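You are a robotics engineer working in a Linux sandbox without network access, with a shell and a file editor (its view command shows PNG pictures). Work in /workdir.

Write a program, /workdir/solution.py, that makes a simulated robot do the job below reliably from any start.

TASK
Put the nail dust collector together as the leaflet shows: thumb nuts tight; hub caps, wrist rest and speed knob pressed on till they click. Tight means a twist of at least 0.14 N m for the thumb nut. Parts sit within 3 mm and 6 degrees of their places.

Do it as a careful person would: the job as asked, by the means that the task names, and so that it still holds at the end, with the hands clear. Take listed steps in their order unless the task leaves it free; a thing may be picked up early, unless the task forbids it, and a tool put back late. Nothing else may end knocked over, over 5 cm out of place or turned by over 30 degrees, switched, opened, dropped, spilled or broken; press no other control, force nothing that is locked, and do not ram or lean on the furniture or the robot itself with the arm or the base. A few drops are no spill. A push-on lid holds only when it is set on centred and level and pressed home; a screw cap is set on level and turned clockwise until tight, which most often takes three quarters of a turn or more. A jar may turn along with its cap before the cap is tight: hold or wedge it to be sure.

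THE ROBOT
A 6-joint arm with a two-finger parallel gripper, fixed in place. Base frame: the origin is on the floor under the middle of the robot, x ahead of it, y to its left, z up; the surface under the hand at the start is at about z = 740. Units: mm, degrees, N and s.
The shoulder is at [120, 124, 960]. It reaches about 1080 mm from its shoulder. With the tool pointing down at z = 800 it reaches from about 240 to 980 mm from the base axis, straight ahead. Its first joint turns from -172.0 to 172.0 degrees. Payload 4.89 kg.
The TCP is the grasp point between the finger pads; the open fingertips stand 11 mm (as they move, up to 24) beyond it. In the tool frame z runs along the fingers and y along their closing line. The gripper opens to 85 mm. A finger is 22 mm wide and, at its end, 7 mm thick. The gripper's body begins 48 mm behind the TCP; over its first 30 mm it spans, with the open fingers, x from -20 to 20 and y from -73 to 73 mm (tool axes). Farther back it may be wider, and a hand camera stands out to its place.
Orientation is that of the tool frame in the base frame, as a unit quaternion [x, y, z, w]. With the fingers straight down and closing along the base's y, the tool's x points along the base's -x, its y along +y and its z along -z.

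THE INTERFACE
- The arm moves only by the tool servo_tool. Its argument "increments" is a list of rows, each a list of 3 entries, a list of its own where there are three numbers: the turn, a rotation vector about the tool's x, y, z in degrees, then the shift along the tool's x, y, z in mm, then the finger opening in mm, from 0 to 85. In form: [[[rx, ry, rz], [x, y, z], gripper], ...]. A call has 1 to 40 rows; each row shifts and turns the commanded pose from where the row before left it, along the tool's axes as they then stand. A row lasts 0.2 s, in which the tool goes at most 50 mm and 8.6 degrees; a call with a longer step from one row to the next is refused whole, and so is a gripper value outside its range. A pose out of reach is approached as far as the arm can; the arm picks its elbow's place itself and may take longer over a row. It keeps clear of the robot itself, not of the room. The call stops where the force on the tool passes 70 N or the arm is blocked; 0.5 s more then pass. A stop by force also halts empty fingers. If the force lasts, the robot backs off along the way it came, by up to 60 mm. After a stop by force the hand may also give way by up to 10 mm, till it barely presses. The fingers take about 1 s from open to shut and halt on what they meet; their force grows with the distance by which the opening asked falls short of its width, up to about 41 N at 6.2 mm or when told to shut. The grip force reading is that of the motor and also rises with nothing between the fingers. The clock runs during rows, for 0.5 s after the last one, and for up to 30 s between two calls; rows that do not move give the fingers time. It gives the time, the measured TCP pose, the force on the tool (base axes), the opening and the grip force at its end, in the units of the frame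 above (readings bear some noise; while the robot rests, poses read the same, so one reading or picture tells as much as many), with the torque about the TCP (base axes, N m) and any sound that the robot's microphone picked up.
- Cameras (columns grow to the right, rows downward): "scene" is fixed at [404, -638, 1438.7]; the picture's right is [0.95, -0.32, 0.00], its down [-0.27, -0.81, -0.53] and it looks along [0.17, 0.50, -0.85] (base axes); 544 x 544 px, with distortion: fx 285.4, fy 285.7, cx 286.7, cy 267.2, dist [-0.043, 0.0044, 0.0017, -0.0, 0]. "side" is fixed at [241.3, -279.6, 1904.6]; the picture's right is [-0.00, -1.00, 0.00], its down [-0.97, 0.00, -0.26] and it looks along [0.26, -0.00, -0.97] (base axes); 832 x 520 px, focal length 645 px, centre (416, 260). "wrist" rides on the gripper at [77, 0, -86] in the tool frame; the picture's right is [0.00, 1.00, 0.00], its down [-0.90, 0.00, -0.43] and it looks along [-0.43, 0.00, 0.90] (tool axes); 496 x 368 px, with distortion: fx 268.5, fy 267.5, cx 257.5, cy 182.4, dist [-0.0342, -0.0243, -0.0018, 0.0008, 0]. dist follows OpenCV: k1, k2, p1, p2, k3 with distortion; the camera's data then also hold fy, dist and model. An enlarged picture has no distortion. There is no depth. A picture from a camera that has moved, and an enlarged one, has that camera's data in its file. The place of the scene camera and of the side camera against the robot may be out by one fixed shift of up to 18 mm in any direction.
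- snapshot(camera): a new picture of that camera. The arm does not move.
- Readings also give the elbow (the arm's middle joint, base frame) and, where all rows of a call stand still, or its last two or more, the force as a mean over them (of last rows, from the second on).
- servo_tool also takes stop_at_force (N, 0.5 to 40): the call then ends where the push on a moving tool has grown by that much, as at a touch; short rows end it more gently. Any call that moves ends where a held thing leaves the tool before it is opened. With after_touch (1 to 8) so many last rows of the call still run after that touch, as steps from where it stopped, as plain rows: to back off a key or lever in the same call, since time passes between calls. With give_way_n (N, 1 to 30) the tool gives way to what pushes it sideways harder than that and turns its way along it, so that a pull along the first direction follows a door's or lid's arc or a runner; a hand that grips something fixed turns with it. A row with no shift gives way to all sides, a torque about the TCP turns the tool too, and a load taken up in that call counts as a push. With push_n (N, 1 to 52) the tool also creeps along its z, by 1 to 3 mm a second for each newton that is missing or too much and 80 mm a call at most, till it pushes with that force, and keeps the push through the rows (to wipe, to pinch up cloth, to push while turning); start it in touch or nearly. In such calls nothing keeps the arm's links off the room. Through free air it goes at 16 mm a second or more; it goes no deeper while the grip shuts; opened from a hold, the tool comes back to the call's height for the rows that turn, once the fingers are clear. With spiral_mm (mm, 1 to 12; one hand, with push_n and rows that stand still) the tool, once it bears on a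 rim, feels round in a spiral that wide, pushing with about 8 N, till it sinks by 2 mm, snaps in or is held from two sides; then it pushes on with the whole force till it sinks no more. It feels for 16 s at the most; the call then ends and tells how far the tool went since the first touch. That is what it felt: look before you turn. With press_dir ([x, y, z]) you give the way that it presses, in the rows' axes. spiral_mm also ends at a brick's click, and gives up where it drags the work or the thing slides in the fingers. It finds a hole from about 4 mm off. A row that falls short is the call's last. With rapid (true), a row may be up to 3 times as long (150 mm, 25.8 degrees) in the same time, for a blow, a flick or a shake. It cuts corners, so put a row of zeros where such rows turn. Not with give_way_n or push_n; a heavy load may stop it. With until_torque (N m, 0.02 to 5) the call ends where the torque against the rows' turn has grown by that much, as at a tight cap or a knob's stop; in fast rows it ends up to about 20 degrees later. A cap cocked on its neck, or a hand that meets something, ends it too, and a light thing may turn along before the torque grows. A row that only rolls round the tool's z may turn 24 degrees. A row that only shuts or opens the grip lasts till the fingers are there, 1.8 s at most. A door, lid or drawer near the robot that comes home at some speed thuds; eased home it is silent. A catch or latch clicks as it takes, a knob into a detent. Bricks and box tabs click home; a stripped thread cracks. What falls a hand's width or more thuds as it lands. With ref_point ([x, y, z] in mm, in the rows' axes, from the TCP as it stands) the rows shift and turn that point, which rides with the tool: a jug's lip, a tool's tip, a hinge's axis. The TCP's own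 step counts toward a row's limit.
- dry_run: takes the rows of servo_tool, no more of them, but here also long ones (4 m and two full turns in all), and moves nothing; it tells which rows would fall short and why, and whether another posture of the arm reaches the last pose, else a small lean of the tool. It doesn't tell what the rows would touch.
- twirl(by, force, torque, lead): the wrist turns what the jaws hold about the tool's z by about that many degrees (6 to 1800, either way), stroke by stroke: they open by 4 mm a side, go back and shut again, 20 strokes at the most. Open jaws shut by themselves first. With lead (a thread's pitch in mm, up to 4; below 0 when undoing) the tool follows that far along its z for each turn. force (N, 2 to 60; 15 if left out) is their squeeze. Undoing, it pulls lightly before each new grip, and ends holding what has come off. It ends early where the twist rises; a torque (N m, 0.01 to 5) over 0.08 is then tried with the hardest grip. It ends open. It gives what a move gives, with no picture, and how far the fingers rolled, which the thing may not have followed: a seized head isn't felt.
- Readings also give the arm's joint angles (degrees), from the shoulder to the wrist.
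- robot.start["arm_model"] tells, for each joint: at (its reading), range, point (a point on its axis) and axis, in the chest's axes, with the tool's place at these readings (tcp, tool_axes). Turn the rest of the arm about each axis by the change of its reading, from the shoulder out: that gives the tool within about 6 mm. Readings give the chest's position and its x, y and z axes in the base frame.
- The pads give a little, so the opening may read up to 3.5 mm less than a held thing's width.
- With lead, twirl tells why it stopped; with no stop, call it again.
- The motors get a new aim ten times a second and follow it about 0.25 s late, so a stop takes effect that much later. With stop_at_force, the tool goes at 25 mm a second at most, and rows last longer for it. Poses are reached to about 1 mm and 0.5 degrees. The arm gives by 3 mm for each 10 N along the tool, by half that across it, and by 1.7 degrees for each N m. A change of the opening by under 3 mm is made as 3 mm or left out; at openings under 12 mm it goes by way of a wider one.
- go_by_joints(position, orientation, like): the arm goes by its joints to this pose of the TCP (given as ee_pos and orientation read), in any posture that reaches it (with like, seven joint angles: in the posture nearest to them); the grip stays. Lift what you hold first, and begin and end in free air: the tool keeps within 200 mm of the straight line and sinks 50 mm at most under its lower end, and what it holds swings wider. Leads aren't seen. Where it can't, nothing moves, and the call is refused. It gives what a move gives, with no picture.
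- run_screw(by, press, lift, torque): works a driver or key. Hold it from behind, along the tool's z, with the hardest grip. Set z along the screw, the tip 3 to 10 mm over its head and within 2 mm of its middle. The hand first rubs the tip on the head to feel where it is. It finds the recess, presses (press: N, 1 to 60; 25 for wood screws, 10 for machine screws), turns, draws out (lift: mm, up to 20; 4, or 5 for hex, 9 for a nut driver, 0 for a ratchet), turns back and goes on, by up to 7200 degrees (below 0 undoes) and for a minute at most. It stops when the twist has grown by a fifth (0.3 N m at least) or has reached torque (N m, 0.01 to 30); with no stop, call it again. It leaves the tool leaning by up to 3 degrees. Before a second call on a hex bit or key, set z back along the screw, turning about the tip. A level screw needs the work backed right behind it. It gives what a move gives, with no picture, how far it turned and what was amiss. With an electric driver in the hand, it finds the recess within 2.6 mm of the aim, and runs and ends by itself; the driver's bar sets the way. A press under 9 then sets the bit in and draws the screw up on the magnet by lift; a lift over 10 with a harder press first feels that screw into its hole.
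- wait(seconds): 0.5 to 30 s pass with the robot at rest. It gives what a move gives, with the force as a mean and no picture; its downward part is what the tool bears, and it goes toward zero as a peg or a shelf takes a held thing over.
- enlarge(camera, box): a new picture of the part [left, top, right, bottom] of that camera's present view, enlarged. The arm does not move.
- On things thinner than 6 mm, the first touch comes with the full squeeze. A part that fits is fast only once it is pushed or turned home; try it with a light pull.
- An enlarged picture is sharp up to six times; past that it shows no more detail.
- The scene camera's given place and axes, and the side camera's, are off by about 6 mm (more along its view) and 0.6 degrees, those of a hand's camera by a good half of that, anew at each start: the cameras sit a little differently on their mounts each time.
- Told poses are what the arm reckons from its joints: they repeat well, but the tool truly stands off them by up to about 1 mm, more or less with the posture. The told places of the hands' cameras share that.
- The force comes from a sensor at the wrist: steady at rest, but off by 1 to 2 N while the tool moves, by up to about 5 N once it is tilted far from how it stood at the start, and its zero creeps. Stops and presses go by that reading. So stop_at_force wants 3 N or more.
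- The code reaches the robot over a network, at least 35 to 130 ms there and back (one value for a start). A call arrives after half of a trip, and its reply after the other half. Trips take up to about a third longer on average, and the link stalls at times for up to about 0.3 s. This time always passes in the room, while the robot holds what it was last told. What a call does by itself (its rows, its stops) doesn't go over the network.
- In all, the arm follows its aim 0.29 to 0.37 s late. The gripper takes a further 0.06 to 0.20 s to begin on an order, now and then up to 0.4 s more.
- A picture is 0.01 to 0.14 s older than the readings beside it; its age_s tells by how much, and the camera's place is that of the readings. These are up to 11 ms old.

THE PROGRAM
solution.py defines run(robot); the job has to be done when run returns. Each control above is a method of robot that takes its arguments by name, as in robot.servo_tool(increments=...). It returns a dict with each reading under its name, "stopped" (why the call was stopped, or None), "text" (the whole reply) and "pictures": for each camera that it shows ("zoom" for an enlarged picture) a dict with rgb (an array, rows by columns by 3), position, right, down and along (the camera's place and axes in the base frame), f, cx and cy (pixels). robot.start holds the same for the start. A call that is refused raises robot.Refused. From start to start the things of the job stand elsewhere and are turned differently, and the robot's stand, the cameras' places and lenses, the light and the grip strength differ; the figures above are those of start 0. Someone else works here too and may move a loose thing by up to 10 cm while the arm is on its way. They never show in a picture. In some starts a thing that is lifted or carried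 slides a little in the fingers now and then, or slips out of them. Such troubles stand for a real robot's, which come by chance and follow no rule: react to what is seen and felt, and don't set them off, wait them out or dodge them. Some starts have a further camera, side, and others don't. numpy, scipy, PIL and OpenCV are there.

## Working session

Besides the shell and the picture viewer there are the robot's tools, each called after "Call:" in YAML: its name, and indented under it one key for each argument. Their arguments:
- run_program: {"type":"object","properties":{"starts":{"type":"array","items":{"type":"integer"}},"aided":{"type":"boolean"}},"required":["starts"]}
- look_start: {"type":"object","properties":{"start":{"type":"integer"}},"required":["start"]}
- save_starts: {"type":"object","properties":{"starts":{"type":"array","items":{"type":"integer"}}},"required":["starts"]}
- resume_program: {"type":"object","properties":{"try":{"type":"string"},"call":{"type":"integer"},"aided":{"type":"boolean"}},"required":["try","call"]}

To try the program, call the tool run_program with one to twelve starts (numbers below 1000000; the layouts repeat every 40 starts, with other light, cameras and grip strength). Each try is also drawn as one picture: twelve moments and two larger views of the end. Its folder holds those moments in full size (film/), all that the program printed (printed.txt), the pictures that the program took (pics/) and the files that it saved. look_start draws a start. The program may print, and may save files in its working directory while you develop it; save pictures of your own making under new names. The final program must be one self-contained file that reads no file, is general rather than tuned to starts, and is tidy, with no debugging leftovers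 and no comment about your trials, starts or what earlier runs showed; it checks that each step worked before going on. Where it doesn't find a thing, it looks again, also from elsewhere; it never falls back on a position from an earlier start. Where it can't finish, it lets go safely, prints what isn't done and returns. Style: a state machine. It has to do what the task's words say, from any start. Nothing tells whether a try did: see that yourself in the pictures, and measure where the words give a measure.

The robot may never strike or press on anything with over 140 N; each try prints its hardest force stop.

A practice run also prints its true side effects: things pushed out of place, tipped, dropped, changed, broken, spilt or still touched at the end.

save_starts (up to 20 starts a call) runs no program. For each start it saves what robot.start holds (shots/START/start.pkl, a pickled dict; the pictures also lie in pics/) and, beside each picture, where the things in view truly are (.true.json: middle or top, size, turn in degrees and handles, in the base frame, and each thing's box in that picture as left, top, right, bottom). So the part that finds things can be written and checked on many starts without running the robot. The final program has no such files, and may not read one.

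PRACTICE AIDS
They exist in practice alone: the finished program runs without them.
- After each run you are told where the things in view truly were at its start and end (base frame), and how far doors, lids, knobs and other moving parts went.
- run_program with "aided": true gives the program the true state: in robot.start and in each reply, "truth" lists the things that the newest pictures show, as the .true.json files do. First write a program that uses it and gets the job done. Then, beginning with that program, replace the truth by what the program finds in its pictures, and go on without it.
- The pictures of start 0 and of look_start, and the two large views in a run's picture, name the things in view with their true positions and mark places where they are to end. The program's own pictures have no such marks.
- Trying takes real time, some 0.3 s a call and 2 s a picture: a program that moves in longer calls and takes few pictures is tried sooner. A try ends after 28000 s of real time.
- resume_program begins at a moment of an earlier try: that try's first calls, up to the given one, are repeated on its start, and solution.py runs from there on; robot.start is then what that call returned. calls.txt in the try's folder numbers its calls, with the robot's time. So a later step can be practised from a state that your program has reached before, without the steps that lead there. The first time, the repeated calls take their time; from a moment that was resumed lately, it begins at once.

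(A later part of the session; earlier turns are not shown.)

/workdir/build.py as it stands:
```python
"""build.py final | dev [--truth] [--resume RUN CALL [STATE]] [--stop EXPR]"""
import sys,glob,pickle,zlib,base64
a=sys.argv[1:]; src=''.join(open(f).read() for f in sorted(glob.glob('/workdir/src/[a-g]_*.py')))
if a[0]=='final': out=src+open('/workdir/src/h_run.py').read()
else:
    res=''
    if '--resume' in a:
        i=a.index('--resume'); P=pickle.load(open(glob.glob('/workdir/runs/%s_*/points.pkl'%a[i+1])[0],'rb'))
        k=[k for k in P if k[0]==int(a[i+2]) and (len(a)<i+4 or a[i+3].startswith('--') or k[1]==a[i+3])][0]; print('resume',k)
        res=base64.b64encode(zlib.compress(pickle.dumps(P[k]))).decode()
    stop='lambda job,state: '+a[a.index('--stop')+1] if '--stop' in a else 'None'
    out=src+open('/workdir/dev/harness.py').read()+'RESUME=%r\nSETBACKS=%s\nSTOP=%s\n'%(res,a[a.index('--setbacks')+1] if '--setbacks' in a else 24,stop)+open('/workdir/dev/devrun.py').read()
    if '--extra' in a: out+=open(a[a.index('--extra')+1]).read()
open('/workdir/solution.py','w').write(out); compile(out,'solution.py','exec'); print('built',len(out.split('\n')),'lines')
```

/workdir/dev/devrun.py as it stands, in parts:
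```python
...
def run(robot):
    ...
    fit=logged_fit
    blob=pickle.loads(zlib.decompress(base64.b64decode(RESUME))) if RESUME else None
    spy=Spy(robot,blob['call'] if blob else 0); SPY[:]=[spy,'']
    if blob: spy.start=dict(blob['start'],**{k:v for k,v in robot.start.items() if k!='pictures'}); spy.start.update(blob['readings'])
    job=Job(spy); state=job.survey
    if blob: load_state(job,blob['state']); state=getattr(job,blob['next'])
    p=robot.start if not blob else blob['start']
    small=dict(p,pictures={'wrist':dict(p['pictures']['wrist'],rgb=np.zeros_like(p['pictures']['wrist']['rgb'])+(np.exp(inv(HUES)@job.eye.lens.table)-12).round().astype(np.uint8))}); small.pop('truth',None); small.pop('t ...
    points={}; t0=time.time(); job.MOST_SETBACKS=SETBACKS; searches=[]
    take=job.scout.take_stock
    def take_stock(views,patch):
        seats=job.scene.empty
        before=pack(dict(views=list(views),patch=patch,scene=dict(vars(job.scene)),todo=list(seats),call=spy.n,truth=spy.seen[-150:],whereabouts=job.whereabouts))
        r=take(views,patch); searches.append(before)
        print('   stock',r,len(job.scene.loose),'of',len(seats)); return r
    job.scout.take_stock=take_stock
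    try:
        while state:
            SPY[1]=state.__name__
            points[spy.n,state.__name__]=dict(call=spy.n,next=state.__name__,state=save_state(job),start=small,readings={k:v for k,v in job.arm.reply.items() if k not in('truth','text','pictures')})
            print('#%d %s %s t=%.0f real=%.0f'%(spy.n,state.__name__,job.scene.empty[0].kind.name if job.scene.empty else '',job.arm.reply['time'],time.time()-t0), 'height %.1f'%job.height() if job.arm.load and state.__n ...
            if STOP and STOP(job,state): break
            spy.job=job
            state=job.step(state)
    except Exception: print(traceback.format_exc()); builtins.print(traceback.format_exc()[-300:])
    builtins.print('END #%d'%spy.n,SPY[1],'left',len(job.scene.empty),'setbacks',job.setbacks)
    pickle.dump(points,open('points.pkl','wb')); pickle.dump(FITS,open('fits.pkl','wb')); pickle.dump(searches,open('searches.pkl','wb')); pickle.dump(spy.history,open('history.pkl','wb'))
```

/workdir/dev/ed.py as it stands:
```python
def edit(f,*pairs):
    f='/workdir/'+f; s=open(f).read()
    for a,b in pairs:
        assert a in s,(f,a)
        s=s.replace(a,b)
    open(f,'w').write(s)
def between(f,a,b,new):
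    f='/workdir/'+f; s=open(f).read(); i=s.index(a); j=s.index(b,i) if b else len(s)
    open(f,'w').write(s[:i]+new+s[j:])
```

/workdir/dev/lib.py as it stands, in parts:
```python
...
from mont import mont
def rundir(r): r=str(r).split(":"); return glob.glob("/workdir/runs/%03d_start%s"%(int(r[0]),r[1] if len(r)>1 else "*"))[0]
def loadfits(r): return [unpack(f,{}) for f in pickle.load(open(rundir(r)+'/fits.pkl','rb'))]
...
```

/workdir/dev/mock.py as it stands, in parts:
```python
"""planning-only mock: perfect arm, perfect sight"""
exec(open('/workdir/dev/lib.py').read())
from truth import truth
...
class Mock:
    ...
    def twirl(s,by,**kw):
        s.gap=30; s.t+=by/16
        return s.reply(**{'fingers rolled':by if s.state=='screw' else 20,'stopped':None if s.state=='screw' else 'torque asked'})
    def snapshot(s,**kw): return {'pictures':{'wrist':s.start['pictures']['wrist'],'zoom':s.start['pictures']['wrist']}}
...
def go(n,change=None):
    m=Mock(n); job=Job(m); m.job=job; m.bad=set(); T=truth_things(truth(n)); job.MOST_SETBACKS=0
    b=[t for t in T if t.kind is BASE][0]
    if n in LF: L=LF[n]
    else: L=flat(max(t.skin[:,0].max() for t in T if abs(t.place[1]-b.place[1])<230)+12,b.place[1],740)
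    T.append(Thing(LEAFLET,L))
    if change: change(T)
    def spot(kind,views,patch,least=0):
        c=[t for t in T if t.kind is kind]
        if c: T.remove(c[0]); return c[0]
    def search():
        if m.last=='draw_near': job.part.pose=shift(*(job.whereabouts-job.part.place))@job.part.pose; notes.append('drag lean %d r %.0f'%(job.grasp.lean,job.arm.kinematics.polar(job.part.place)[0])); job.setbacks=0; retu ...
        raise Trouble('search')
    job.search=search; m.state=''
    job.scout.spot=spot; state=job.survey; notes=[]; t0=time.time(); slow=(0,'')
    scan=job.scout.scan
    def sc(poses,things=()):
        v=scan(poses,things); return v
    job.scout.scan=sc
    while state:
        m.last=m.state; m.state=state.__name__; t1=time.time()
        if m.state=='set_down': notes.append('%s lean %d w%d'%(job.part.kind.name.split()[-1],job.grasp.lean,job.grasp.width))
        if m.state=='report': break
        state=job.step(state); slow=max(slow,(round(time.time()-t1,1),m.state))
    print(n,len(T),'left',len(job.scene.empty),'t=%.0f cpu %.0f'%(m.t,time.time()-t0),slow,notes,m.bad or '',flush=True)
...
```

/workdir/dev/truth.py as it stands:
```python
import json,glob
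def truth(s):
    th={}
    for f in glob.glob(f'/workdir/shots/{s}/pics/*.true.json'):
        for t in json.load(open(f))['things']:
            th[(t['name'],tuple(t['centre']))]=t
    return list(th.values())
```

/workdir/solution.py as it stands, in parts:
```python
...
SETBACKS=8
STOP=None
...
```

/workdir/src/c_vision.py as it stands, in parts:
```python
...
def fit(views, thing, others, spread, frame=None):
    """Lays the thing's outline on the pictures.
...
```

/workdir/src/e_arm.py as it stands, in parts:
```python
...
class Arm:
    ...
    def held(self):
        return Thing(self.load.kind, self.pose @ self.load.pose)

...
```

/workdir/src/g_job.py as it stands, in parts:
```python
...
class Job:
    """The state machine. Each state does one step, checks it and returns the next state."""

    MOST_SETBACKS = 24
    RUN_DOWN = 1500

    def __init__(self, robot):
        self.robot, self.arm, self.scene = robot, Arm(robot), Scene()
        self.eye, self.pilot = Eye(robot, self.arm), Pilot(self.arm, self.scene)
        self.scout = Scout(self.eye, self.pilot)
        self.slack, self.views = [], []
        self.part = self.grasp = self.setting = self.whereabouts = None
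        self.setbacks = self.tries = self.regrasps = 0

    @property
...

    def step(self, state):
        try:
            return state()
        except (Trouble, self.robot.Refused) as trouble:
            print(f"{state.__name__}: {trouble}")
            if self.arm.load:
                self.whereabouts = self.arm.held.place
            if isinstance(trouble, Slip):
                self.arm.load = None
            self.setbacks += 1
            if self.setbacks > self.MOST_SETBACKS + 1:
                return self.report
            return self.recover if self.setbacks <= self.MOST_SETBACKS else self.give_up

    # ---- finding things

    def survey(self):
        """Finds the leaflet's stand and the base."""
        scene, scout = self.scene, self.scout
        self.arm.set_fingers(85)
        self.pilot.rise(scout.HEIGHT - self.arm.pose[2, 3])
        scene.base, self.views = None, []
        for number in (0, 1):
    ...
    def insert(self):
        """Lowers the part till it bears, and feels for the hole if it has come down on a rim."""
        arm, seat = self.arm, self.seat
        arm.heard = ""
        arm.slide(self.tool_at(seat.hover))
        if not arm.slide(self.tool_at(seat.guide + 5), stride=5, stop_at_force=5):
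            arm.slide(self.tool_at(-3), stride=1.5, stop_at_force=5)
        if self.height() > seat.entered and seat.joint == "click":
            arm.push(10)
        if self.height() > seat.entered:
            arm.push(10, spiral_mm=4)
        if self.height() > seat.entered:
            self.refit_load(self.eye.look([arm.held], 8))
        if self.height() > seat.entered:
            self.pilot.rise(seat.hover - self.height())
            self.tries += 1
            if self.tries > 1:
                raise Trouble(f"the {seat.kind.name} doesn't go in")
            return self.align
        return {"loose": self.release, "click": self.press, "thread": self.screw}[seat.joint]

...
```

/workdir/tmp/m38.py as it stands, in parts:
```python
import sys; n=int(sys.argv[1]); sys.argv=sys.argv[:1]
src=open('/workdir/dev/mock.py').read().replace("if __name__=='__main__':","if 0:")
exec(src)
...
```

```bash
cd /workdir && ls -d runs/014* ; ls -la runs/014_start29 2>&1 | head; ls -ld --time-style=full-iso runs/014* | cut -c30-; tail -12 runs/014_start17/log.txt | cut -c1-160; ps aux | head -20 | cut -c1-150
```

```text
runs/014_start17
runs/014_start21
runs/014_start26
runs/014_start29
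runs/014_start38
runs/014_start8
total 2072
drwxr-xr-x  4 agent agent    4096 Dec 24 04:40 .
drwxr-xr-x 36 agent agent    4096 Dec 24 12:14 ..
drwxr-xr-x  2 agent agent 1007616 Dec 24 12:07 .link
-rw-r--r--  1 agent agent  564821 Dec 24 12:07 log.txt
drwxr-xr-x  2 agent agent  446464 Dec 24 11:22 pics
-rw-r--r--  1 agent agent       0 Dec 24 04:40 printed.txt
-rw-r--r--  1 agent agent   81194 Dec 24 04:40 solution.py
 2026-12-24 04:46:32.178260906 +0000 runs/014_start17
 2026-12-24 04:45:21.506264079 +0000 runs/014_start21
 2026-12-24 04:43:37.418268754 +0000 runs/014_start26
 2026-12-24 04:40:35.510276923 +0000 runs/014_start29
 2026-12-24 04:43:22.594269420 +0000 runs/014_start38
 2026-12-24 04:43:13.038269849 +0000 runs/014_start8
   fit12 grille (772.4 -735.7 740.0 yaw 176.9 tilt 0.0) q=0.98 moved [-0.7 -0.5  0.  -0.  -0.   0.1] err [ 1.4 -0.7  0. ] yaw -0.1 truetilt 0 0.07s
#202 pick fan motor t=392 real=312  
   #203 servo_tool {'stop_at_force': 6} z=767.9 F=[-1.2, 0.2, -0.2] T=[0.04, -0.07, 0.01] gap=68.5 stop= {}
   fit13 grille (772.5 -736.4 740.0 yaw 176.9 tilt 0.0) q=1.00 moved [-0.2  0.8  0.  -0.   0.  -0.1] err [ 0.5 -0.4 -0. ] yaw -0.1 truetilt 0 0.05s
#206 set_down fan motor t=400 real=319  lean 41
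grille held (772.4 -736.2 759.9 yaw 176.9 tilt 0.2)
   fit14 grille (772.8 -736.3 819.4 yaw 176.9 tilt 0.1) q=1.00 moved [ 0.1 -0.  -0.1  0.   0.2  0. ] err [ 0.8 -1.3 -0.6] yaw -0.1 truetilt 0 0.05s
['grille c=[772.0, -735.0, 828.0] yaw=177.0 tilt=0']
   #209 servo_tool {'stop_at_force': 4} z=768.1 F=[-1.0, 0.4, 0.1] T=[-0.01, -0.18, 0.02] gap=48.1 stop=row 28: TOUCH {'h': -12.0}
#211 finish fan motor t=412 real=331  
#212 report fan motor t=414 real=332  
Not done: fit the fan motor, fit the fan motor, fit the fan rotor, fit the fan rotor, fit the hub cap, fit the hub cap, fit the fan duct, fit the filter, fit th
USER       PID %CPU %MEM    VSZ   RSS TTY      STAT START   TIME COMMAND
root         1  0.3  0.3  65672 13268 ?        S<Ll 02:32   2:12 /process_api --firecracker-init --addr 0.0.0.0:2024 --max-ws-buffer-size 32768 --bloc
root         2  0.0  0.0      0     0 ?        S    02:32   0:00 [kthreadd]
root         3  0.0  0.0      0     0 ?        S    02:32   0:00 [pool_workqueue_release]
root         4  0.0  0.0      0     0 ?        I<   02:32   0:00 [kworker/R-rcu_gp]
root         5  0.0  0.0      0     0 ?        I<   02:32   0:00 [kworker/R-sync_wq]
root         6  0.0  0.0      0     0 ?        I<   02:32   0:00 [kworker/R-kvfree_rcu_reclaim]
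root         7  0.0  0.0      0     0 ?        I<   02:32   0:00 [kworker/R-slub_flushwq]
root         8  0.0  0.0      0     0 ?        I<   02:32   0:00 [kworker/R-netns]
root        10  0.0  0.0      0     0 ?        I<   02:32   0:00 [kworker/0:0H-kblockd]
root        13  0.0  0.0      0     0 ?        I<   02:32   0:00 [kworker/R-mm_percpu_wq]
root        14  0.0  0.0      0     0 ?        S    02:32   0:00 [ksoftirqd/0]
root        15  0.0  0.0      0     0 ?        I    02:32   0:04 [rcu_preempt]
root        16  0.0  0.0      0     0 ?        S    02:32   0:00 [rcu_exp_par_gp_kthread_worker/0]
root        17  0.0  0.0      0     0 ?        S    02:32   0:00 [rcu_exp_gp_kthread_worker]
root        18  0.0  0.0      0     0 ?        S    02:32   0:00 [migration/0]
root        19  0.0  0.0      0     0 ?        I<   02:32   0:00 [kworker/R-vmap_drain]
root        20  0.0  0.0      0     0 ?        I<   02:32   0:00 [kworker/R-vmap_drain_helpers]
root        21  0.0  0.0      0     0 ?        S    02:32   0:00 [cpuhp/0]
root        22  0.0  0.0      0     0 ?        S    02:32   0:00 [cpuhp/1]
```

```bash
cd /workdir && grep -c draw_near runs/014_start29/log.txt; grep -v "^   " runs/014_start29/log.txt | awk '{print $2}' | sort | uniq -c | sort -rn | head -6; tail -9 runs/014_start29/log.txt | cut -c1-200; du -sh runs/014_start29; df -h /workdir | tail -1
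```

```text
869
    872 locate
    872 choose
    869 search
    869 draw_near
      2 set_down
      2 pick
#17408 locate fan motor t=34505 real=24080  
   fit874 grille (758.0 -879.3 740.0 yaw 88.1 tilt 0.0) q=0.97 moved [-1.   0.6  0.  -0.   0.  -0.2] err [ 1.  -0.3  0. ] yaw 0.1 truetilt 0 0.08s
#17412 draw_near fan motor t=34543 real=24097  
   #17413 servo_tool {'stop_at_force': 5} z=766.2 F=[3.8, -4.4, 1.4] T=[0.39, 0.17, -0.17] gap=0.0 stop=row 10: TOUCH {}
   #17414 servo_tool {'push_n': 10, 'press_dir': [0.4981298996977811, 0.0023107417481036947, 0.8670993388877449]} z=766.3 F=[8.9, -5.2, 10.6] T=[0.37, 0.09, -0.16] gap=0.0 stop= {}
#17415 search fan motor t=34552 real=24102  
   stock True 15 of 15
#17428 choose fan motor t=34570 real=26823  
#17428 locate fan motor t=34570 real=26823  
1.8G	runs/014_start29
/dev/vda        252G  4.0G   78G   5% /
```

```bash
cd /workdir && rm -rf runs/014_start29 && cat > tmp/e.py <<'EOF'
import sys; sys.path.insert(0,'/workdir/dev')
from ed import *
between('src/g_job.py','    def step(self, state):','    # ---- finding things','''    def step(self, state):
        """Runs one state. Every step uses up some patience, and a setback more, so that the job always ends."""
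        ending = state in (self.give_up, self.finish, self.report)
        if self.patience <= 0 and not ending:
            return self.give_up
        self.patience -= 1
        try:
            return state()
        except (Trouble, self.robot.Refused) as trouble:
            print(f"{state.__name__}: {trouble}")
            if self.arm.load:
                self.whereabouts = self.arm.held.place
            if isinstance(trouble, Slip):
                self.arm.load = None
            self.patience -= 12
            return self.report if ending else self.recover

''')
edit('src/g_job.py',('    MOST_SETBACKS = 24\n','    PATIENCE = 500\n'),('        self.setbacks = self.tries = self.regrasps = 0\n','        self.patience, self.tries, self.regrasps = self.PATIENCE, 0, 0\n'),('        self.setbacks += 1\n        return self.search','        self.patience -= 12\n        return self.search'))
edit('dev/devrun.py',('job.MOST_SETBACKS=SETBACKS; ','setbacks=0; '),("            if STOP and STOP(job,state): break\n","            setbacks+=state.__name__=='recover'\n            if STOP and STOP(job,state): break\n            if setbacks>SETBACKS or time.time()-t0>2700: print('DEV ABORT'); break\n"),('job.setbacks','setbacks'))
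edit('dev/mock.py',('; job.MOST_SETBACKS=0',''),(' job.setbacks=0;',''),("if m.state=='report': break","if m.state in('report','recover'): break"))
EOF
python3 tmp/e.py; timeout 100 python3 dev/mock.py 17;  python3 build.py dev --setbacks 6
```

```text
17 0 left 0 t=1099 cpu 16 (1.1, 'locate') ['rotor lean 8 w30', 'drag lean 25 r 995', 'grille lean 30 w48'] 
built 1617 lines
```

Call:
run_program:
  starts: [7,19,12,29,0,21]
  aided: true

```text
start 7: the program ran to its end; ended at 1455 s after 378 calls; force stops 0; side effects: none; picture: runs/016_start7/film.png
truly, at the start (base frame, mm): dust collector base middle [598.0, -243.0, 794.0], turned -90.0 degrees; fan motor middle [687.0, -44.0, 766.0], turned -45.0 degrees; fan rotor middle [578.0, -464.0, 749.0], turned -87.0 degrees; fan motor middle [435.0, -242.0, 766.0], turned 123.0 degrees; fan rotor middle [438.0, -593.0, 749.0], turned 7.0 degrees; fan duct middle [814.0, 102.0, 781.0], turned -111.0 degrees; pleated filter middle [558.0, 14.0, 751.0], turned -73.0 degrees; grille middle [698.0, -579.0, 748.0], turned -87.0 degrees; hub cap middle [437.0, -450.0, 746.0], turned 134.0 degrees; hub cap middle [786.0, -476.0, 746.0], turned -47.0 degrees; thumb nut middle [803.0, -57.0, 746.0], turned 31.0 degrees; thumb nut middle [784.0, -259.0, 746.0], turned -50.0 degrees; thumb nut middle [775.0, -379.0, 746.0], turned -5.0 degrees; thumb nut middle [462.0, -311.0, 746.0], turned -94.0 degrees; wrist rest middle [419.0, -80.0, 767.0], turned 106.0 degrees; speed knob middle [543.0, -547.0, 748.0], turned -11.0 degrees
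truly, at the end (base frame, mm): dust collector base middle [599.0, -243.0, 794.0], turned -90.0 degrees; fan motor middle [626.0, -197.0, 778.0], turned -90.0 degrees; fan rotor middle [626.0, -288.0, 787.0], turned -71.0 degrees; fan motor middle [626.0, -288.0, 778.0], turned 180.0 degrees; fan rotor middle [627.0, -197.0, 787.0], turned 45.0 degrees; fan duct middle [626.0, -243.0, 793.0], turned -91.0 degrees; pleated filter middle [626.0, -242.0, 823.0], turned -91.0 degrees; grille middle [626.0, -243.0, 843.0], turned -90.0 degrees; hub cap middle [626.0, -288.0, 803.0], turned 168.0 degrees; hub cap middle [626.0, -197.0, 803.0], turned -30.0 degrees; thumb nut middle [594.0, -133.0, 844.0], turned 1.0 degrees; thumb nut middle [658.0, -134.0, 844.0], turned -90.0 degrees; thumb nut middle [593.0, -351.0, 844.0], turned -50.0 degrees; thumb nut middle [657.0, -352.0, 844.0], turned 163.0 degrees; wrist rest middle [537.0, -217.0, 801.0], turned 90.0 degrees; speed knob middle [537.0, -330.0, 782.0], turned 7.0 degrees
END #378 report left 0 setbacks 1

start 19: the program ran to its end; ended at 767 s after 313 calls; force stops 0; side effects: dust cap0 is still touched; picture: runs/016_start19/film.png
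truly, at the start (base frame, mm): dust collector base middle [568.0, -327.0, 794.0], turned -91.0 degrees; fan motor middle [363.0, -416.0, 766.0], turned -55.0 degrees; fan rotor middle [494.0, -527.0, 749.0], turned -138.0 degrees; fan motor middle [383.0, -550.0, 766.0], turned -111.0 degrees; fan rotor middle [455.0, -727.0, 749.0], turned -61.0 degrees; fan duct middle [674.0, 60.0, 781.0], turned 119.0 degrees; pleated filter middle [514.0, -51.0, 751.0], turned 90.0 degrees; grille middle [646.0, -694.0, 748.0], turned -82.0 degrees; hub cap middle [709.0, -411.0, 746.0], turned -65.0 degrees; hub cap middle [433.0, -647.0, 746.0], turned 49.0 degrees; thumb nut middle [434.0, -297.0, 746.0], turned -47.0 degrees; thumb nut middle [641.0, -153.0, 746.0], turned -158.0 degrees; thumb nut middle [699.0, -474.0, 746.0], turned -49.0 degrees; thumb nut middle [707.0, -331.0, 746.0], turned -118.0 degrees; wrist rest middle [374.0, -153.0, 767.0], turned -149.0 degrees; speed knob middle [408.0, -483.0, 748.0], turned 27.0 degrees
truly, at the end (base frame, mm): dust collector base middle [569.0, -326.0, 794.0], turned -91.0 degrees; fan motor middle [595.0, -372.0, 778.0], turned -1.0 degrees; fan rotor middle [595.0, -373.0, 787.0], turned -127.0 degrees; fan motor middle [597.0, -281.0, 778.0], turned -91.0 degrees; fan rotor middle [597.0, -281.0, 787.0], turned -36.0 degrees; fan duct middle [674.0, 60.0, 781.0], turned 119.0 degrees; pleated filter middle [514.0, -51.0, 751.0], turned 90.0 degrees; grille middle [646.0, -694.0, 748.0], turned -82.0 degrees; hub cap middle [593.0, -373.0, 840.0], turned 112.0 degrees; hub cap middle [595.0, -372.0, 803.0], turned 74.0 degrees; thumb nut middle [434.0, -297.0, 746.0], turned -47.0 degrees; thumb nut middle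 [641.0, -153.0, 746.0], turned -158.0 degrees; thumb nut middle [699.0, -474.0, 746.0], turned -49.0 degrees; thumb nut middle [707.0, -331.0, 746.0], turned -118.0 degrees; wrist rest middle [374.0, -153.0, 767.0], turned -149.0 degrees; speed knob middle [408.0, -483.0, 748.0], turned 27.0 degrees
END #313 recover left 11 setbacks 7

start 12: the program ran to its end; ended at 1356 s after 355 calls; force stops 0; side effects: none; picture: runs/016_start12/film.png
truly, at the start (base frame, mm): dust collector base middle [618.0, -242.0, 794.0], turned -76.0 degrees; fan motor middle [397.0, -432.0, 766.0], turned 164.0 degrees; fan rotor middle [457.0, -577.0, 749.0], turned -101.0 degrees; fan motor middle [421.0, -259.0, 766.0], turned 86.0 degrees; fan rotor middle [490.0, -470.0, 749.0], turned -163.0 degrees; fan duct middle [756.0, 78.0, 781.0], turned 110.0 degrees; pleated filter middle [549.0, 22.0, 751.0], turned -71.0 degrees; grille middle [748.0, -573.0, 748.0], turned -92.0 degrees; hub cap middle [370.0, -66.0, 746.0], turned 166.0 degrees; hub cap middle [625.0, -449.0, 746.0], turned -159.0 degrees; thumb nut middle [791.0, -79.0, 746.0], turned -18.0 degrees; thumb nut middle [687.0, -411.0, 746.0], turned -87.0 degrees; thumb nut middle [472.0, -180.0, 746.0], turned 57.0 degrees; thumb nut middle [471.0, -394.0, 746.0], turned 8.0 degrees; wrist rest middle [429.0, -18.0, 767.0], turned -87.0 degrees; speed knob middle [542.0, -659.0, 748.0], turned -168.0 degrees
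truly, at the end (base frame, mm): dust collector base middle [618.0, -242.0, 794.0], turned -76.0 degrees; fan motor middle [632.0, -190.0, 778.0], turned -166.0 degrees; fan rotor middle [632.0, -190.0, 787.0], turned -72.0 degrees; fan motor middle [655.0, -279.0, 778.0], turned 104.0 degrees; fan rotor middle [656.0, -279.0, 787.0], turned -135.0 degrees; fan duct middle [644.0, -235.0, 793.0], turned 104.0 degrees; pleated filter middle [644.0, -235.0, 823.0], turned -76.0 degrees; grille middle [645.0, -235.0, 843.0], turned -76.0 degrees; hub cap middle [655.0, -279.0, 803.0], turned 165.0 degrees; hub cap middle [632.0, -190.0, 803.0], turned -148.0 degrees; thumb nut middle [648.0, -121.0, 844.0], turned -158.0 degrees; thumb nut middle [640.0, -348.0, 844.0], turned -8.0 degrees; thumb nut middle [702.0, -333.0, 844.0], turned 135.0 degrees; thumb nut middle [586.0, -137.0, 844.0], turned -101.0 degrees; wrist rest middle [552.0, -233.0, 801.0], turned -75.0 degrees; speed knob middle [580.0, -342.0, 782.0], turned -118.0 degrees
END #355 report left 0 setbacks 0

start 29: the program ran to its end; ended at 1571 s after 440 calls; force stops 0; side effects: none; picture: runs/016_start29/film.png
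truly, at the start (base frame, mm): dust collector base middle [672.0, -475.0, 794.0], turned -93.0 degrees; fan motor middle [527.0, -413.0, 766.0], turned -13.0 degrees; fan rotor middle [652.0, -671.0, 749.0], turned -94.0 degrees; fan motor middle [480.0, -594.0, 766.0], turned 103.0 degrees; fan rotor middle [602.0, -794.0, 749.0], turned -153.0 degrees; fan duct middle [798.0, -229.0, 781.0], turned -79.0 degrees; pleated filter middle [649.0, -212.0, 751.0], turned -102.0 degrees; grille middle [773.0, -771.0, 748.0], turned -88.0 degrees; hub cap middle [570.0, -705.0, 746.0], turned 52.0 degrees; hub cap middle [507.0, -543.0, 746.0], turned 28.0 degrees; thumb nut middle [839.0, -522.0, 746.0], turned -143.0 degrees; thumb nut middle [813.0, -381.0, 746.0], turned 31.0 degrees; thumb nut middle [506.0, -649.0, 746.0], turned 170.0 degrees; thumb nut middle [891.0, -624.0, 746.0], turned -150.0 degrees; wrist rest middle [521.0, -196.0, 767.0], turned -107.0 degrees; speed knob middle [533.0, -335.0, 748.0], turned -71.0 degrees
truly, at the end (base frame, mm): dust collector base middle [671.0, -474.0, 794.0], turned -94.0 degrees; fan motor middle [695.0, -522.0, 778.0], turned -4.0 degrees; fan rotor middle [701.0, -430.0, 787.0], turned -76.0 degrees; fan motor middle [701.0, -430.0, 778.0], turned 86.0 degrees; fan rotor middle [696.0, -521.0, 787.0], turned -142.0 degrees; fan duct middle [698.0, -475.0, 793.0], turned -94.0 degrees; pleated filter middle [698.0, -475.0, 823.0], turned -94.0 degrees; grille middle [699.0, -475.0, 843.0], turned 87.0 degrees; hub cap middle [701.0, -430.0, 803.0], turned 59.0 degrees; hub cap middle [695.0, -522.0, 803.0], turned 40.0 degrees; thumb nut middle [737.0, -369.0, 844.0], turned -159.0 degrees; thumb nut middle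 [659.0, -582.0, 844.0], turned -22.0 degrees; thumb nut middle [673.0, -365.0, 844.0], turned 169.0 degrees; thumb nut middle [723.0, -586.0, 844.0], turned 138.0 degrees; wrist rest middle [612.0, -445.0, 801.0], turned -94.0 degrees; speed knob middle [604.0, -558.0, 782.0], turned -41.0 degrees
END #440 report left 0 setbacks 1

start 0: the program ran to its end; ended at 1440 s after 380 calls; force stops 0; side effects: none; picture: runs/016_start0/film.png
truly, at the start (base frame, mm): dust collector base middle [654.0, -260.0, 794.0], turned -90.0 degrees; fan motor middle [598.0, -469.0, 766.0], turned -139.0 degrees; fan rotor middle [754.0, -467.0, 749.0], turned -81.0 degrees; fan motor middle [440.0, -167.0, 766.0], turned -150.0 degrees; fan rotor middle [496.0, -560.0, 749.0], turned -51.0 degrees; fan duct middle [790.0, 94.0, 781.0], turned -120.0 degrees; pleated filter middle [607.0, -25.0, 751.0], turned -94.0 degrees; grille middle [784.0, -652.0, 748.0], turned -45.0 degrees; hub cap middle [736.0, -53.0, 746.0], turned 155.0 degrees; hub cap middle [507.0, -143.0, 746.0], turned -61.0 degrees; thumb nut middle [805.0, -332.0, 746.0], turned 128.0 degrees; thumb nut middle [827.0, -499.0, 746.0], turned -60.0 degrees; thumb nut middle [790.0, -284.0, 746.0], turned 4.0 degrees; thumb nut middle [774.0, -210.0, 746.0], turned 175.0 degrees; wrist rest middle [478.0, -11.0, 767.0], turned 66.0 degrees; speed knob middle [517.0, -338.0, 748.0], turned -137.0 degrees
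truly, at the end (base frame, mm): dust collector base middle [657.0, -259.0, 794.0], turned -90.0 degrees; fan motor middle [684.0, -213.0, 778.0], turned -90.0 degrees; fan rotor middle [685.0, -212.0, 787.0], turned -72.0 degrees; fan motor middle [684.0, -304.0, 778.0], turned -90.0 degrees; fan rotor middle [684.0, -304.0, 787.0], turned -21.0 degrees; fan duct middle [684.0, -259.0, 793.0], turned -90.0 degrees; pleated filter middle [683.0, -258.0, 823.0], turned -90.0 degrees; grille middle [684.0, -258.0, 843.0], turned -91.0 degrees; hub cap middle [684.0, -213.0, 803.0], turned 140.0 degrees; hub cap middle [684.0, -304.0, 803.0], turned -61.0 degrees; thumb nut middle [716.0, -150.0, 844.0], turned 71.0 degrees; thumb nut middle [652.0, -368.0, 845.0], turned 150.0 degrees; thumb nut middle [652.0, -150.0, 844.0], turned 75.0 degrees; thumb nut middle [716.0, -368.0, 844.0], turned -82.0 degrees; wrist rest middle [596.0, -234.0, 801.0], turned 90.0 degrees; speed knob middle [596.0, -346.0, 782.0], turned -63.0 degrees
END #380 report left 0 setbacks 0

start 21: the program ran to its end; ended at 908 s after 307 calls; force stops 0; side effects: none; picture: runs/016_start21/film.png
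truly, at the start (base frame, mm): dust collector base middle [625.0, -385.0, 794.0], turned -88.0 degrees; fan motor middle [407.0, -417.0, 766.0], turned 25.0 degrees; fan rotor middle [457.0, -541.0, 749.0], turned -175.0 degrees; fan motor middle [486.0, -450.0, 766.0], turned -69.0 degrees; fan rotor middle [522.0, -832.0, 749.0], turned -7.0 degrees; fan duct middle [774.0, -32.0, 781.0], turned -84.0 degrees; pleated filter middle [603.0, -137.0, 751.0], turned -82.0 degrees; grille middle [755.0, -792.0, 748.0], turned 151.0 degrees; hub cap middle [436.0, -648.0, 746.0], turned -54.0 degrees; hub cap middle [386.0, -535.0, 746.0], turned 66.0 degrees; thumb nut middle [719.0, -210.0, 746.0], turned -168.0 degrees; thumb nut middle [540.0, -563.0, 746.0], turned -73.0 degrees; thumb nut middle [671.0, -570.0, 746.0], turned 164.0 degrees; thumb nut middle [485.0, -346.0, 746.0], turned 109.0 degrees; wrist rest middle [424.0, -128.0, 767.0], turned -107.0 degrees; speed knob middle [739.0, -642.0, 748.0], turned -64.0 degrees
truly, at the end (base frame, mm): dust collector base middle [623.0, -385.0, 794.0], turned -88.0 degrees; fan motor middle [652.0, -429.0, 778.0], turned 92.0 degrees; fan rotor middle [457.0, -541.0, 749.0], turned -175.0 degrees; fan motor middle [648.0, -337.0, 778.0], turned 2.0 degrees; fan rotor middle [521.0, -720.0, 749.0], turned -7.0 degrees; fan duct middle [774.0, -32.0, 781.0], turned -84.0 degrees; pleated filter middle [603.0, -137.0, 751.0], turned -82.0 degrees; grille middle [755.0, -792.0, 748.0], turned 151.0 degrees; hub cap middle [436.0, -648.0, 746.0], turned -54.0 degrees; hub cap middle [386.0, -535.0, 746.0], turned 66.0 degrees; thumb nut middle [719.0, -210.0, 746.0], turned -168.0 degrees; thumb nut middle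 [540.0, -563.0, 746.0], turned -73.0 degrees; thumb nut middle [671.0, -570.0, 746.0], turned 164.0 degrees; thumb nut middle [485.0, -346.0, 746.0], turned 109.0 degrees; wrist rest middle [424.0, -128.0, 767.0], turned -107.0 degrees; speed knob middle [641.0, -620.0, 748.0], turned -63.0 degrees
END #307 recover left 14 setbacks 7
```

```bash
cd /workdir; cat > dev/short.py <<'EOF'
"""short.py RUN [from_call [to_call]]: compact log"""
import sys,glob,re
r=sys.argv[1].split(':'); d=glob.glob("/workdir/runs/%03d_start%s"%(int(r[0]),r[1] if len(r)>1 else "*"))[0]
a=int(sys.argv[2]) if len(sys.argv)>2 else 0; b=int(sys.argv[3]) if len(sys.argv)>3 else 1e9; n=0; out=''
for l in open(d+'/log.txt'):
    l=l.rstrip(); m=re.match(r' *#(\d+)',l)
    if m: n=int(m.group(1))
    if not a<=n<=b: continue
    if l.startswith('#'):
        w=l.split(); 
        if w[1] in('choose','tighten'): out+='\n'+' '.join(w[:-1]).replace('choose ','')
        else: out+=' |'+w[1]+(' '+' '.join(w[-2:]) if w[-2] in('height','lean') else '')
    elif l.startswith('   fit'):
        m=re.match(r' *fit(\d+) (.*?) \(.*q=(\S+) moved \[(.*?)\] (err \[(.*?)\] yaw (\S+) truetilt (\S+))?',l); mv=[float(x) for x in m.group(4).split()]
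        out+=' f%s%s q%s'%(m.group(1),'B' if m.group(2)=='base' else '',m.group(3)[1:] if m.group(3)[0]=='0' else '1')+(' mv[%s]'%' '.join('%g'%x for x in mv) if max(map(abs,mv[:5]))>1.9 else '')
        if m.group(5):
            e=[float(x) for x in m.group(6).split()]
            if max(map(abs,e))>2 or abs(float(m.group(7)))>2 or m.group(8)!='0': out+=' ERR[%s y%s t%s]'%(' '.join('%g'%x for x in e),m.group(7),m.group(8))
    elif l.startswith('   #'):
        m=re.match(r" *#(\d+) (\w+) (\{.*?\}) z=(\S+) F=(\[.*?\]) T=(\[.*?\]) gap=(\S+) stop=(.*?) ?(\{.*\})$",l); o=eval(m.group(3)); x=eval(m.group(9))
        if m.group(2)=='twirl': out+=' tw%.0f%s'%(x['fingers rolled'],'T' if 'torque asked' in m.group(8) else '('+m.group(8)+')' if m.group(8) and 'about' not in m.group(8) else '')+(' HEARD '+str(x['heard']) if x.get('heard') else '')
        elif m.group(8) or x.get('heard') or 'push_n' in o:
            out+=' <%s%s h%s%s>'%('push%s '%o['push_n']+('spiral ' if 'spiral_mm' in o else '') if 'push_n' in o else '',re.sub(r'row \d+: ','',m.group(8))[:60],x.get('h',''),' '+str(x['heard']) if x.get('heard') else '')
    else: out+='\n  !! '+l.strip()[:150]
print(out)
EOF
python3 dev/short.py 16:12
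```

```text
 |survey |calibrate f0B q.31 mv[-0.9 5.1 0 -0 0 0.1] f1 q.79 mv[3.7 3 0 0 -0 0.2] |inventory
  !! stock True 15 of 15
#26 fan motor t=45 |locate f2 q.68 |pick f3 q.90 |carry |align f4 q.82 f5 q.77 f6 q.79 f7B q.92 |insert <TOUCH h6.6> <push10 spiral it sank and bears again, or is held from two sides h0.7> |release height 0.7 |check f8 q.88
#44 fan motor t=100 |locate f9 q.64 |pick f10 q.89 |carry |align f11 q.79 f12 q.79 f13 q.84 f14B q.89 |insert <TOUCH h6.9> <push10 spiral it sank and bears again, or is held from two sides h0.2> |release height 0.2 |check f15 q.91
#62 fan rotor t=138 |locate f16 q.68 |pick f17 q.68 |carry |align f18 q.78 f19 q.77 f20 q.78 f21B q.85 |insert <TOUCH h23.4> <push10 spiral it sank and bears again, or is held from two sides h-0.6> |release height -0.6 |check f22 q.67
#80 fan rotor t=185 |locate f23 q.66 |pick f24 q.71 |carry |align f25 q.72 f26 q.71 f27 q.73 f28B q.92 |insert <TOUCH h-0.7> |release height -0.7 |check f29 q.68
#97 hub cap t=218 |locate f30 q.95 |pick f31 q.72 |carry |align f32 q.94 f33B q.86 |insert <TOUCH h7.1> <push10  h6.9> <push10 spiral it sank and bears again, or is held from two sides h0.5 snap> |press height 0.5 |release height 0.5 |check f34 q1
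#116 hub cap t=253 |locate f35 q.98 |pick f36 q.90 |carry |align f37 q.95 f38B q.82 |insert <TOUCH h6.9> <push10  h6.4> <push10 spiral  h2.4> |press height 2.4 <push30  h-1.9 snap> |release height -1.9 |check f39 q.94
#136 fan duct t=304 |locate f40 q.87 |pick f41 q.73 |carry |align f42 q.65 f43 q.66 f44 q.67 f45B q.87 |insert <TOUCH h-0.1> |release height -0.1 |check f46 q.94
#153 filter t=342 |locate f47 q.82 mv[0.3 -3.1 0 -0 -0 -0.1] ERR[3.1 1.4 -0.2 y0.5 t0] |pick f48 q.71 ERR[2.9 1.3 -0.2 y0.4 t0] |carry |align f49 q.54 ERR[2.9 1.2 0 y0.4 t0] f50 q.54 ERR[2.8 1.2 0 y0.4 t0] f51 q.76 mv[0.1 2.9 -0.2 -0 -0.1 -0.1] f52B q.88 |insert <TOUCH h-0.4> |release height -0.4 |check f53 q.71
#170 grille t=373 |locate f54 q.62 |pick f55 q.69 |carry |align f56 q.81 f57 q.83 f58 q.89 f59B q.94 |insert <TOUCH h0.5> |release height 0.5 |check f60 q.92
#187 thumb nut t=404 |locate f61 q.94 |pick f62 q.86 ERR[0 0.3 -0.5 y0.0 t1] |carry |align f63 q1 f64B q.64 |insert <TOUCH h4.5> |screw height 4.5 tw750 tw750 |release |check f65 q.89
#205 thumb nut t=538 |locate f66 q.89 |pick f67 q.95 ERR[0.8 0.6 -0.5 y0.0 t1] |carry |align f68 q.99 f69B q.76 |insert <TOUCH h4.4> |screw height 4.4 tw750 tw750 |release |check f70 q.82 mv[-0.6 -0.2 -2 0.2 -0.1 0]
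#223 thumb nut t=668 |locate f71 q.96 |pick f72 q.99 |carry |align f73 q.94 f74B q.67 |insert <TOUCH h4.3> |screw height 4.3 tw750 tw750 |release |check f75 q.91
#241 thumb nut t=794 |locate f76 q.92 |pick f77 q.84 |carry |align f78 q.97 f79B q.84 |insert <TOUCH h8.0> <push10 spiral it sank and bears again, or is held from two sides h3.7> |screw height 3.7 tw750 tw750 |release |check f80 q.87
#260 speed knob t=923
#260 tighten speed knob t=923 f81B q.98 tw535T
#267 speed knob t=980
#267 tighten speed knob t=980 f82B q.87 tw710T
#274 speed knob t=1051
#274 tighten speed knob t=1051 f83B q.83 tw750 tw41T
#282 speed knob t=1135
#282 tighten speed knob t=1135 f84B q.92 tw573T
#289 speed knob t=1194
#289 tighten speed knob t=1194 f85B q.95 tw1T
#296 speed knob t=1216
#296 tighten speed knob t=1216 f86B q.95 tw36T
#303 speed knob t=1241
#303 tighten speed knob t=1241 f87B q.85 tw0T
#310 speed knob t=1263
#310 tighten speed knob t=1263 f88B q.92 tw0T
#317 speed knob t=1286 |locate f89 q.89 |pick f90 q.82 |carry |align f91 q.99 f92B q.84 |insert <TOUCH h2.5> |press height 2.5 <push30  h-2.1 snap> |release height -2.1 |check f93 q.91
#335 wrist rest t=1318 |locate f94 q1 |pick f95 q1 |carry |align f96 q.98 f97B q1 |insert <TOUCH h11.2> <push10  h1.5> |press height 1.5 <push30  h0.5 snap> |release height 0.5 |check f98 q1
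#354 t=1354 |finish |report
  !! The dust collector is put together.
```

```bash
cd /workdir && python3 dev/short.py 16:19 0 170 | cut -c1-600;  python3 dev/short.py 16:21 0 130 | cut -c1-600
```

```text
 |survey |calibrate f0B q.29 mv[-0.4 2.7 0 -0 -0 -0.4] ERR[4.4 -3.7 -0 y0.3 t0] f1 q.90 mv[-1.7 5.4 0 0 -0 0.2] |inventory
  !! stock True 15 of 15
#26 fan motor t=48 |locate f2 q.89 |pick f3 q.83 |carry |align f4 q.75 f5 q.74 f6 q.74 f7B q.89 |insert <TOUCH h5.6> <push10 spiral it sank and bears again, or is held from two sides h-1.1> |release height -1.1 |check f8 q.84
#44 fan motor t=99 |locate f9 q.84 |pick f10 q.84 |carry |align f11 q.71 f12 q.76 f13 q.74 f14B q.85 |insert <TOUCH h6.8> <push10 spiral it sank and bears again, or is held from two sides h-0.2> |release height -0.2 |check f15 q.91
#62 fan rotor t=134 |locate f16 q.68 |pick f17 q.66 |carry |align f18 q.72 f19 q.72 f20 q.71 f21B q.90 |insert |release height -0.4 |check f22 q.65
#79 fan rotor t=167 |locate f23 q.67 |pick f24 q.72 |carry |align f25 q.70 f26 q.71 f27 q.71 f28B q.81 |insert <TOUCH h-0.6> |release height -0.6 |check f29 q.63
#96 hub cap t=204 |locate f30 q.99 |pick f31 q.83 |carry |align f32 q.94 f33B q.86 |insert <TOUCH h6.6> <push10  h6.1> <push10 spiral  h1.9> |press height 1.9 <push30  h-3.2 snap> |release height -3.2 |check f34 q.19 ERR[-0.1 0.2 -0.9 y0.0 t2]
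  !! check: the hub cap doesn't sit in its place |recover |search
  !! stock True 11 of 11
#131 hub cap t=285 |locate f35 q.99 |pick f36 q.81 |carry |align f37 q.93 f38B q.84 |insert <TOUCH h13.2> <push10  h13.1> <push10 spiral  h13.1> f39 q.58 f40 q.61 f41 q.62 mv[1.1 -0.4 1.1 -1.9 -3.8 0.4] |align f42 q.82 f43 q.82 f44 q.82 f45B q.83 |insert <TOUCH h12.9> <push10  h12.8> <push10 spiral  h12.6> f46 q.53 ERR[-0.4 0.7 -0.6 y0.0 t1] f47 q.56 ERR[-0.4 0.7 -0.6 y0.0 t1] f48 q.66 mv[1.8 -0.8 3.3 1.2 7.7 -0.3] ERR[2.4 -0.3 2.4 y0.0 t1]
  !! insert: the hub cap doesn't go in |recover |set_down lean 0 <TOUCH h-52.2>
#163 hub cap t=369 |locate f49 q.97 |pick f50 q.89
 |survey |calibrate f0B q.43 ERR[-3.7 1.7 0 y0.0 t0] f1 q.83 mv[2.4 -1.4 0 0 -0 -0] |inventory
  !! stock True 15 of 15
#26 fan motor t=48 |locate f2 q.79 |pick f3 q.89 |set_down lean 8 <TOUCH h-11.9>
#38 fan motor t=88 |locate f4 q.60 |pick f5 q.67 |set_down lean 8 <TOUCH h-11.9>
#50 fan motor t=109 |locate f6 q.77 |pick f7 q.79 |carry |align f8 q.71 f9 q.72 f10 q.77 f11B q.93 |insert <TOUCH h0.5> |release height 0.5 |check f12 q.93
#67 fan motor t=140 |locate f13 q.78 |pick f14 q.90 |carry |align f15 q.86 f16B q.87 |insert <TOUCH h6.3> <push10 spiral  h-0.1> |release height -0.1 |check f17 q.22 ERR[2.5 -0.6 -0.3 y0.2 t0]
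  !! check: the fan motor doesn't sit in its place |recover |search
  !! stock False 13 of 14
  !! stock False 13 of 14
  !! stock False 13 of 14
  !! search: the fan motor isn't to be seen |recover |search
  !! stock False 13 of 14
  !! stock False 13 of 14
  !! stock False 13 of 14
  !! search: the fan motor isn't to be seen
```

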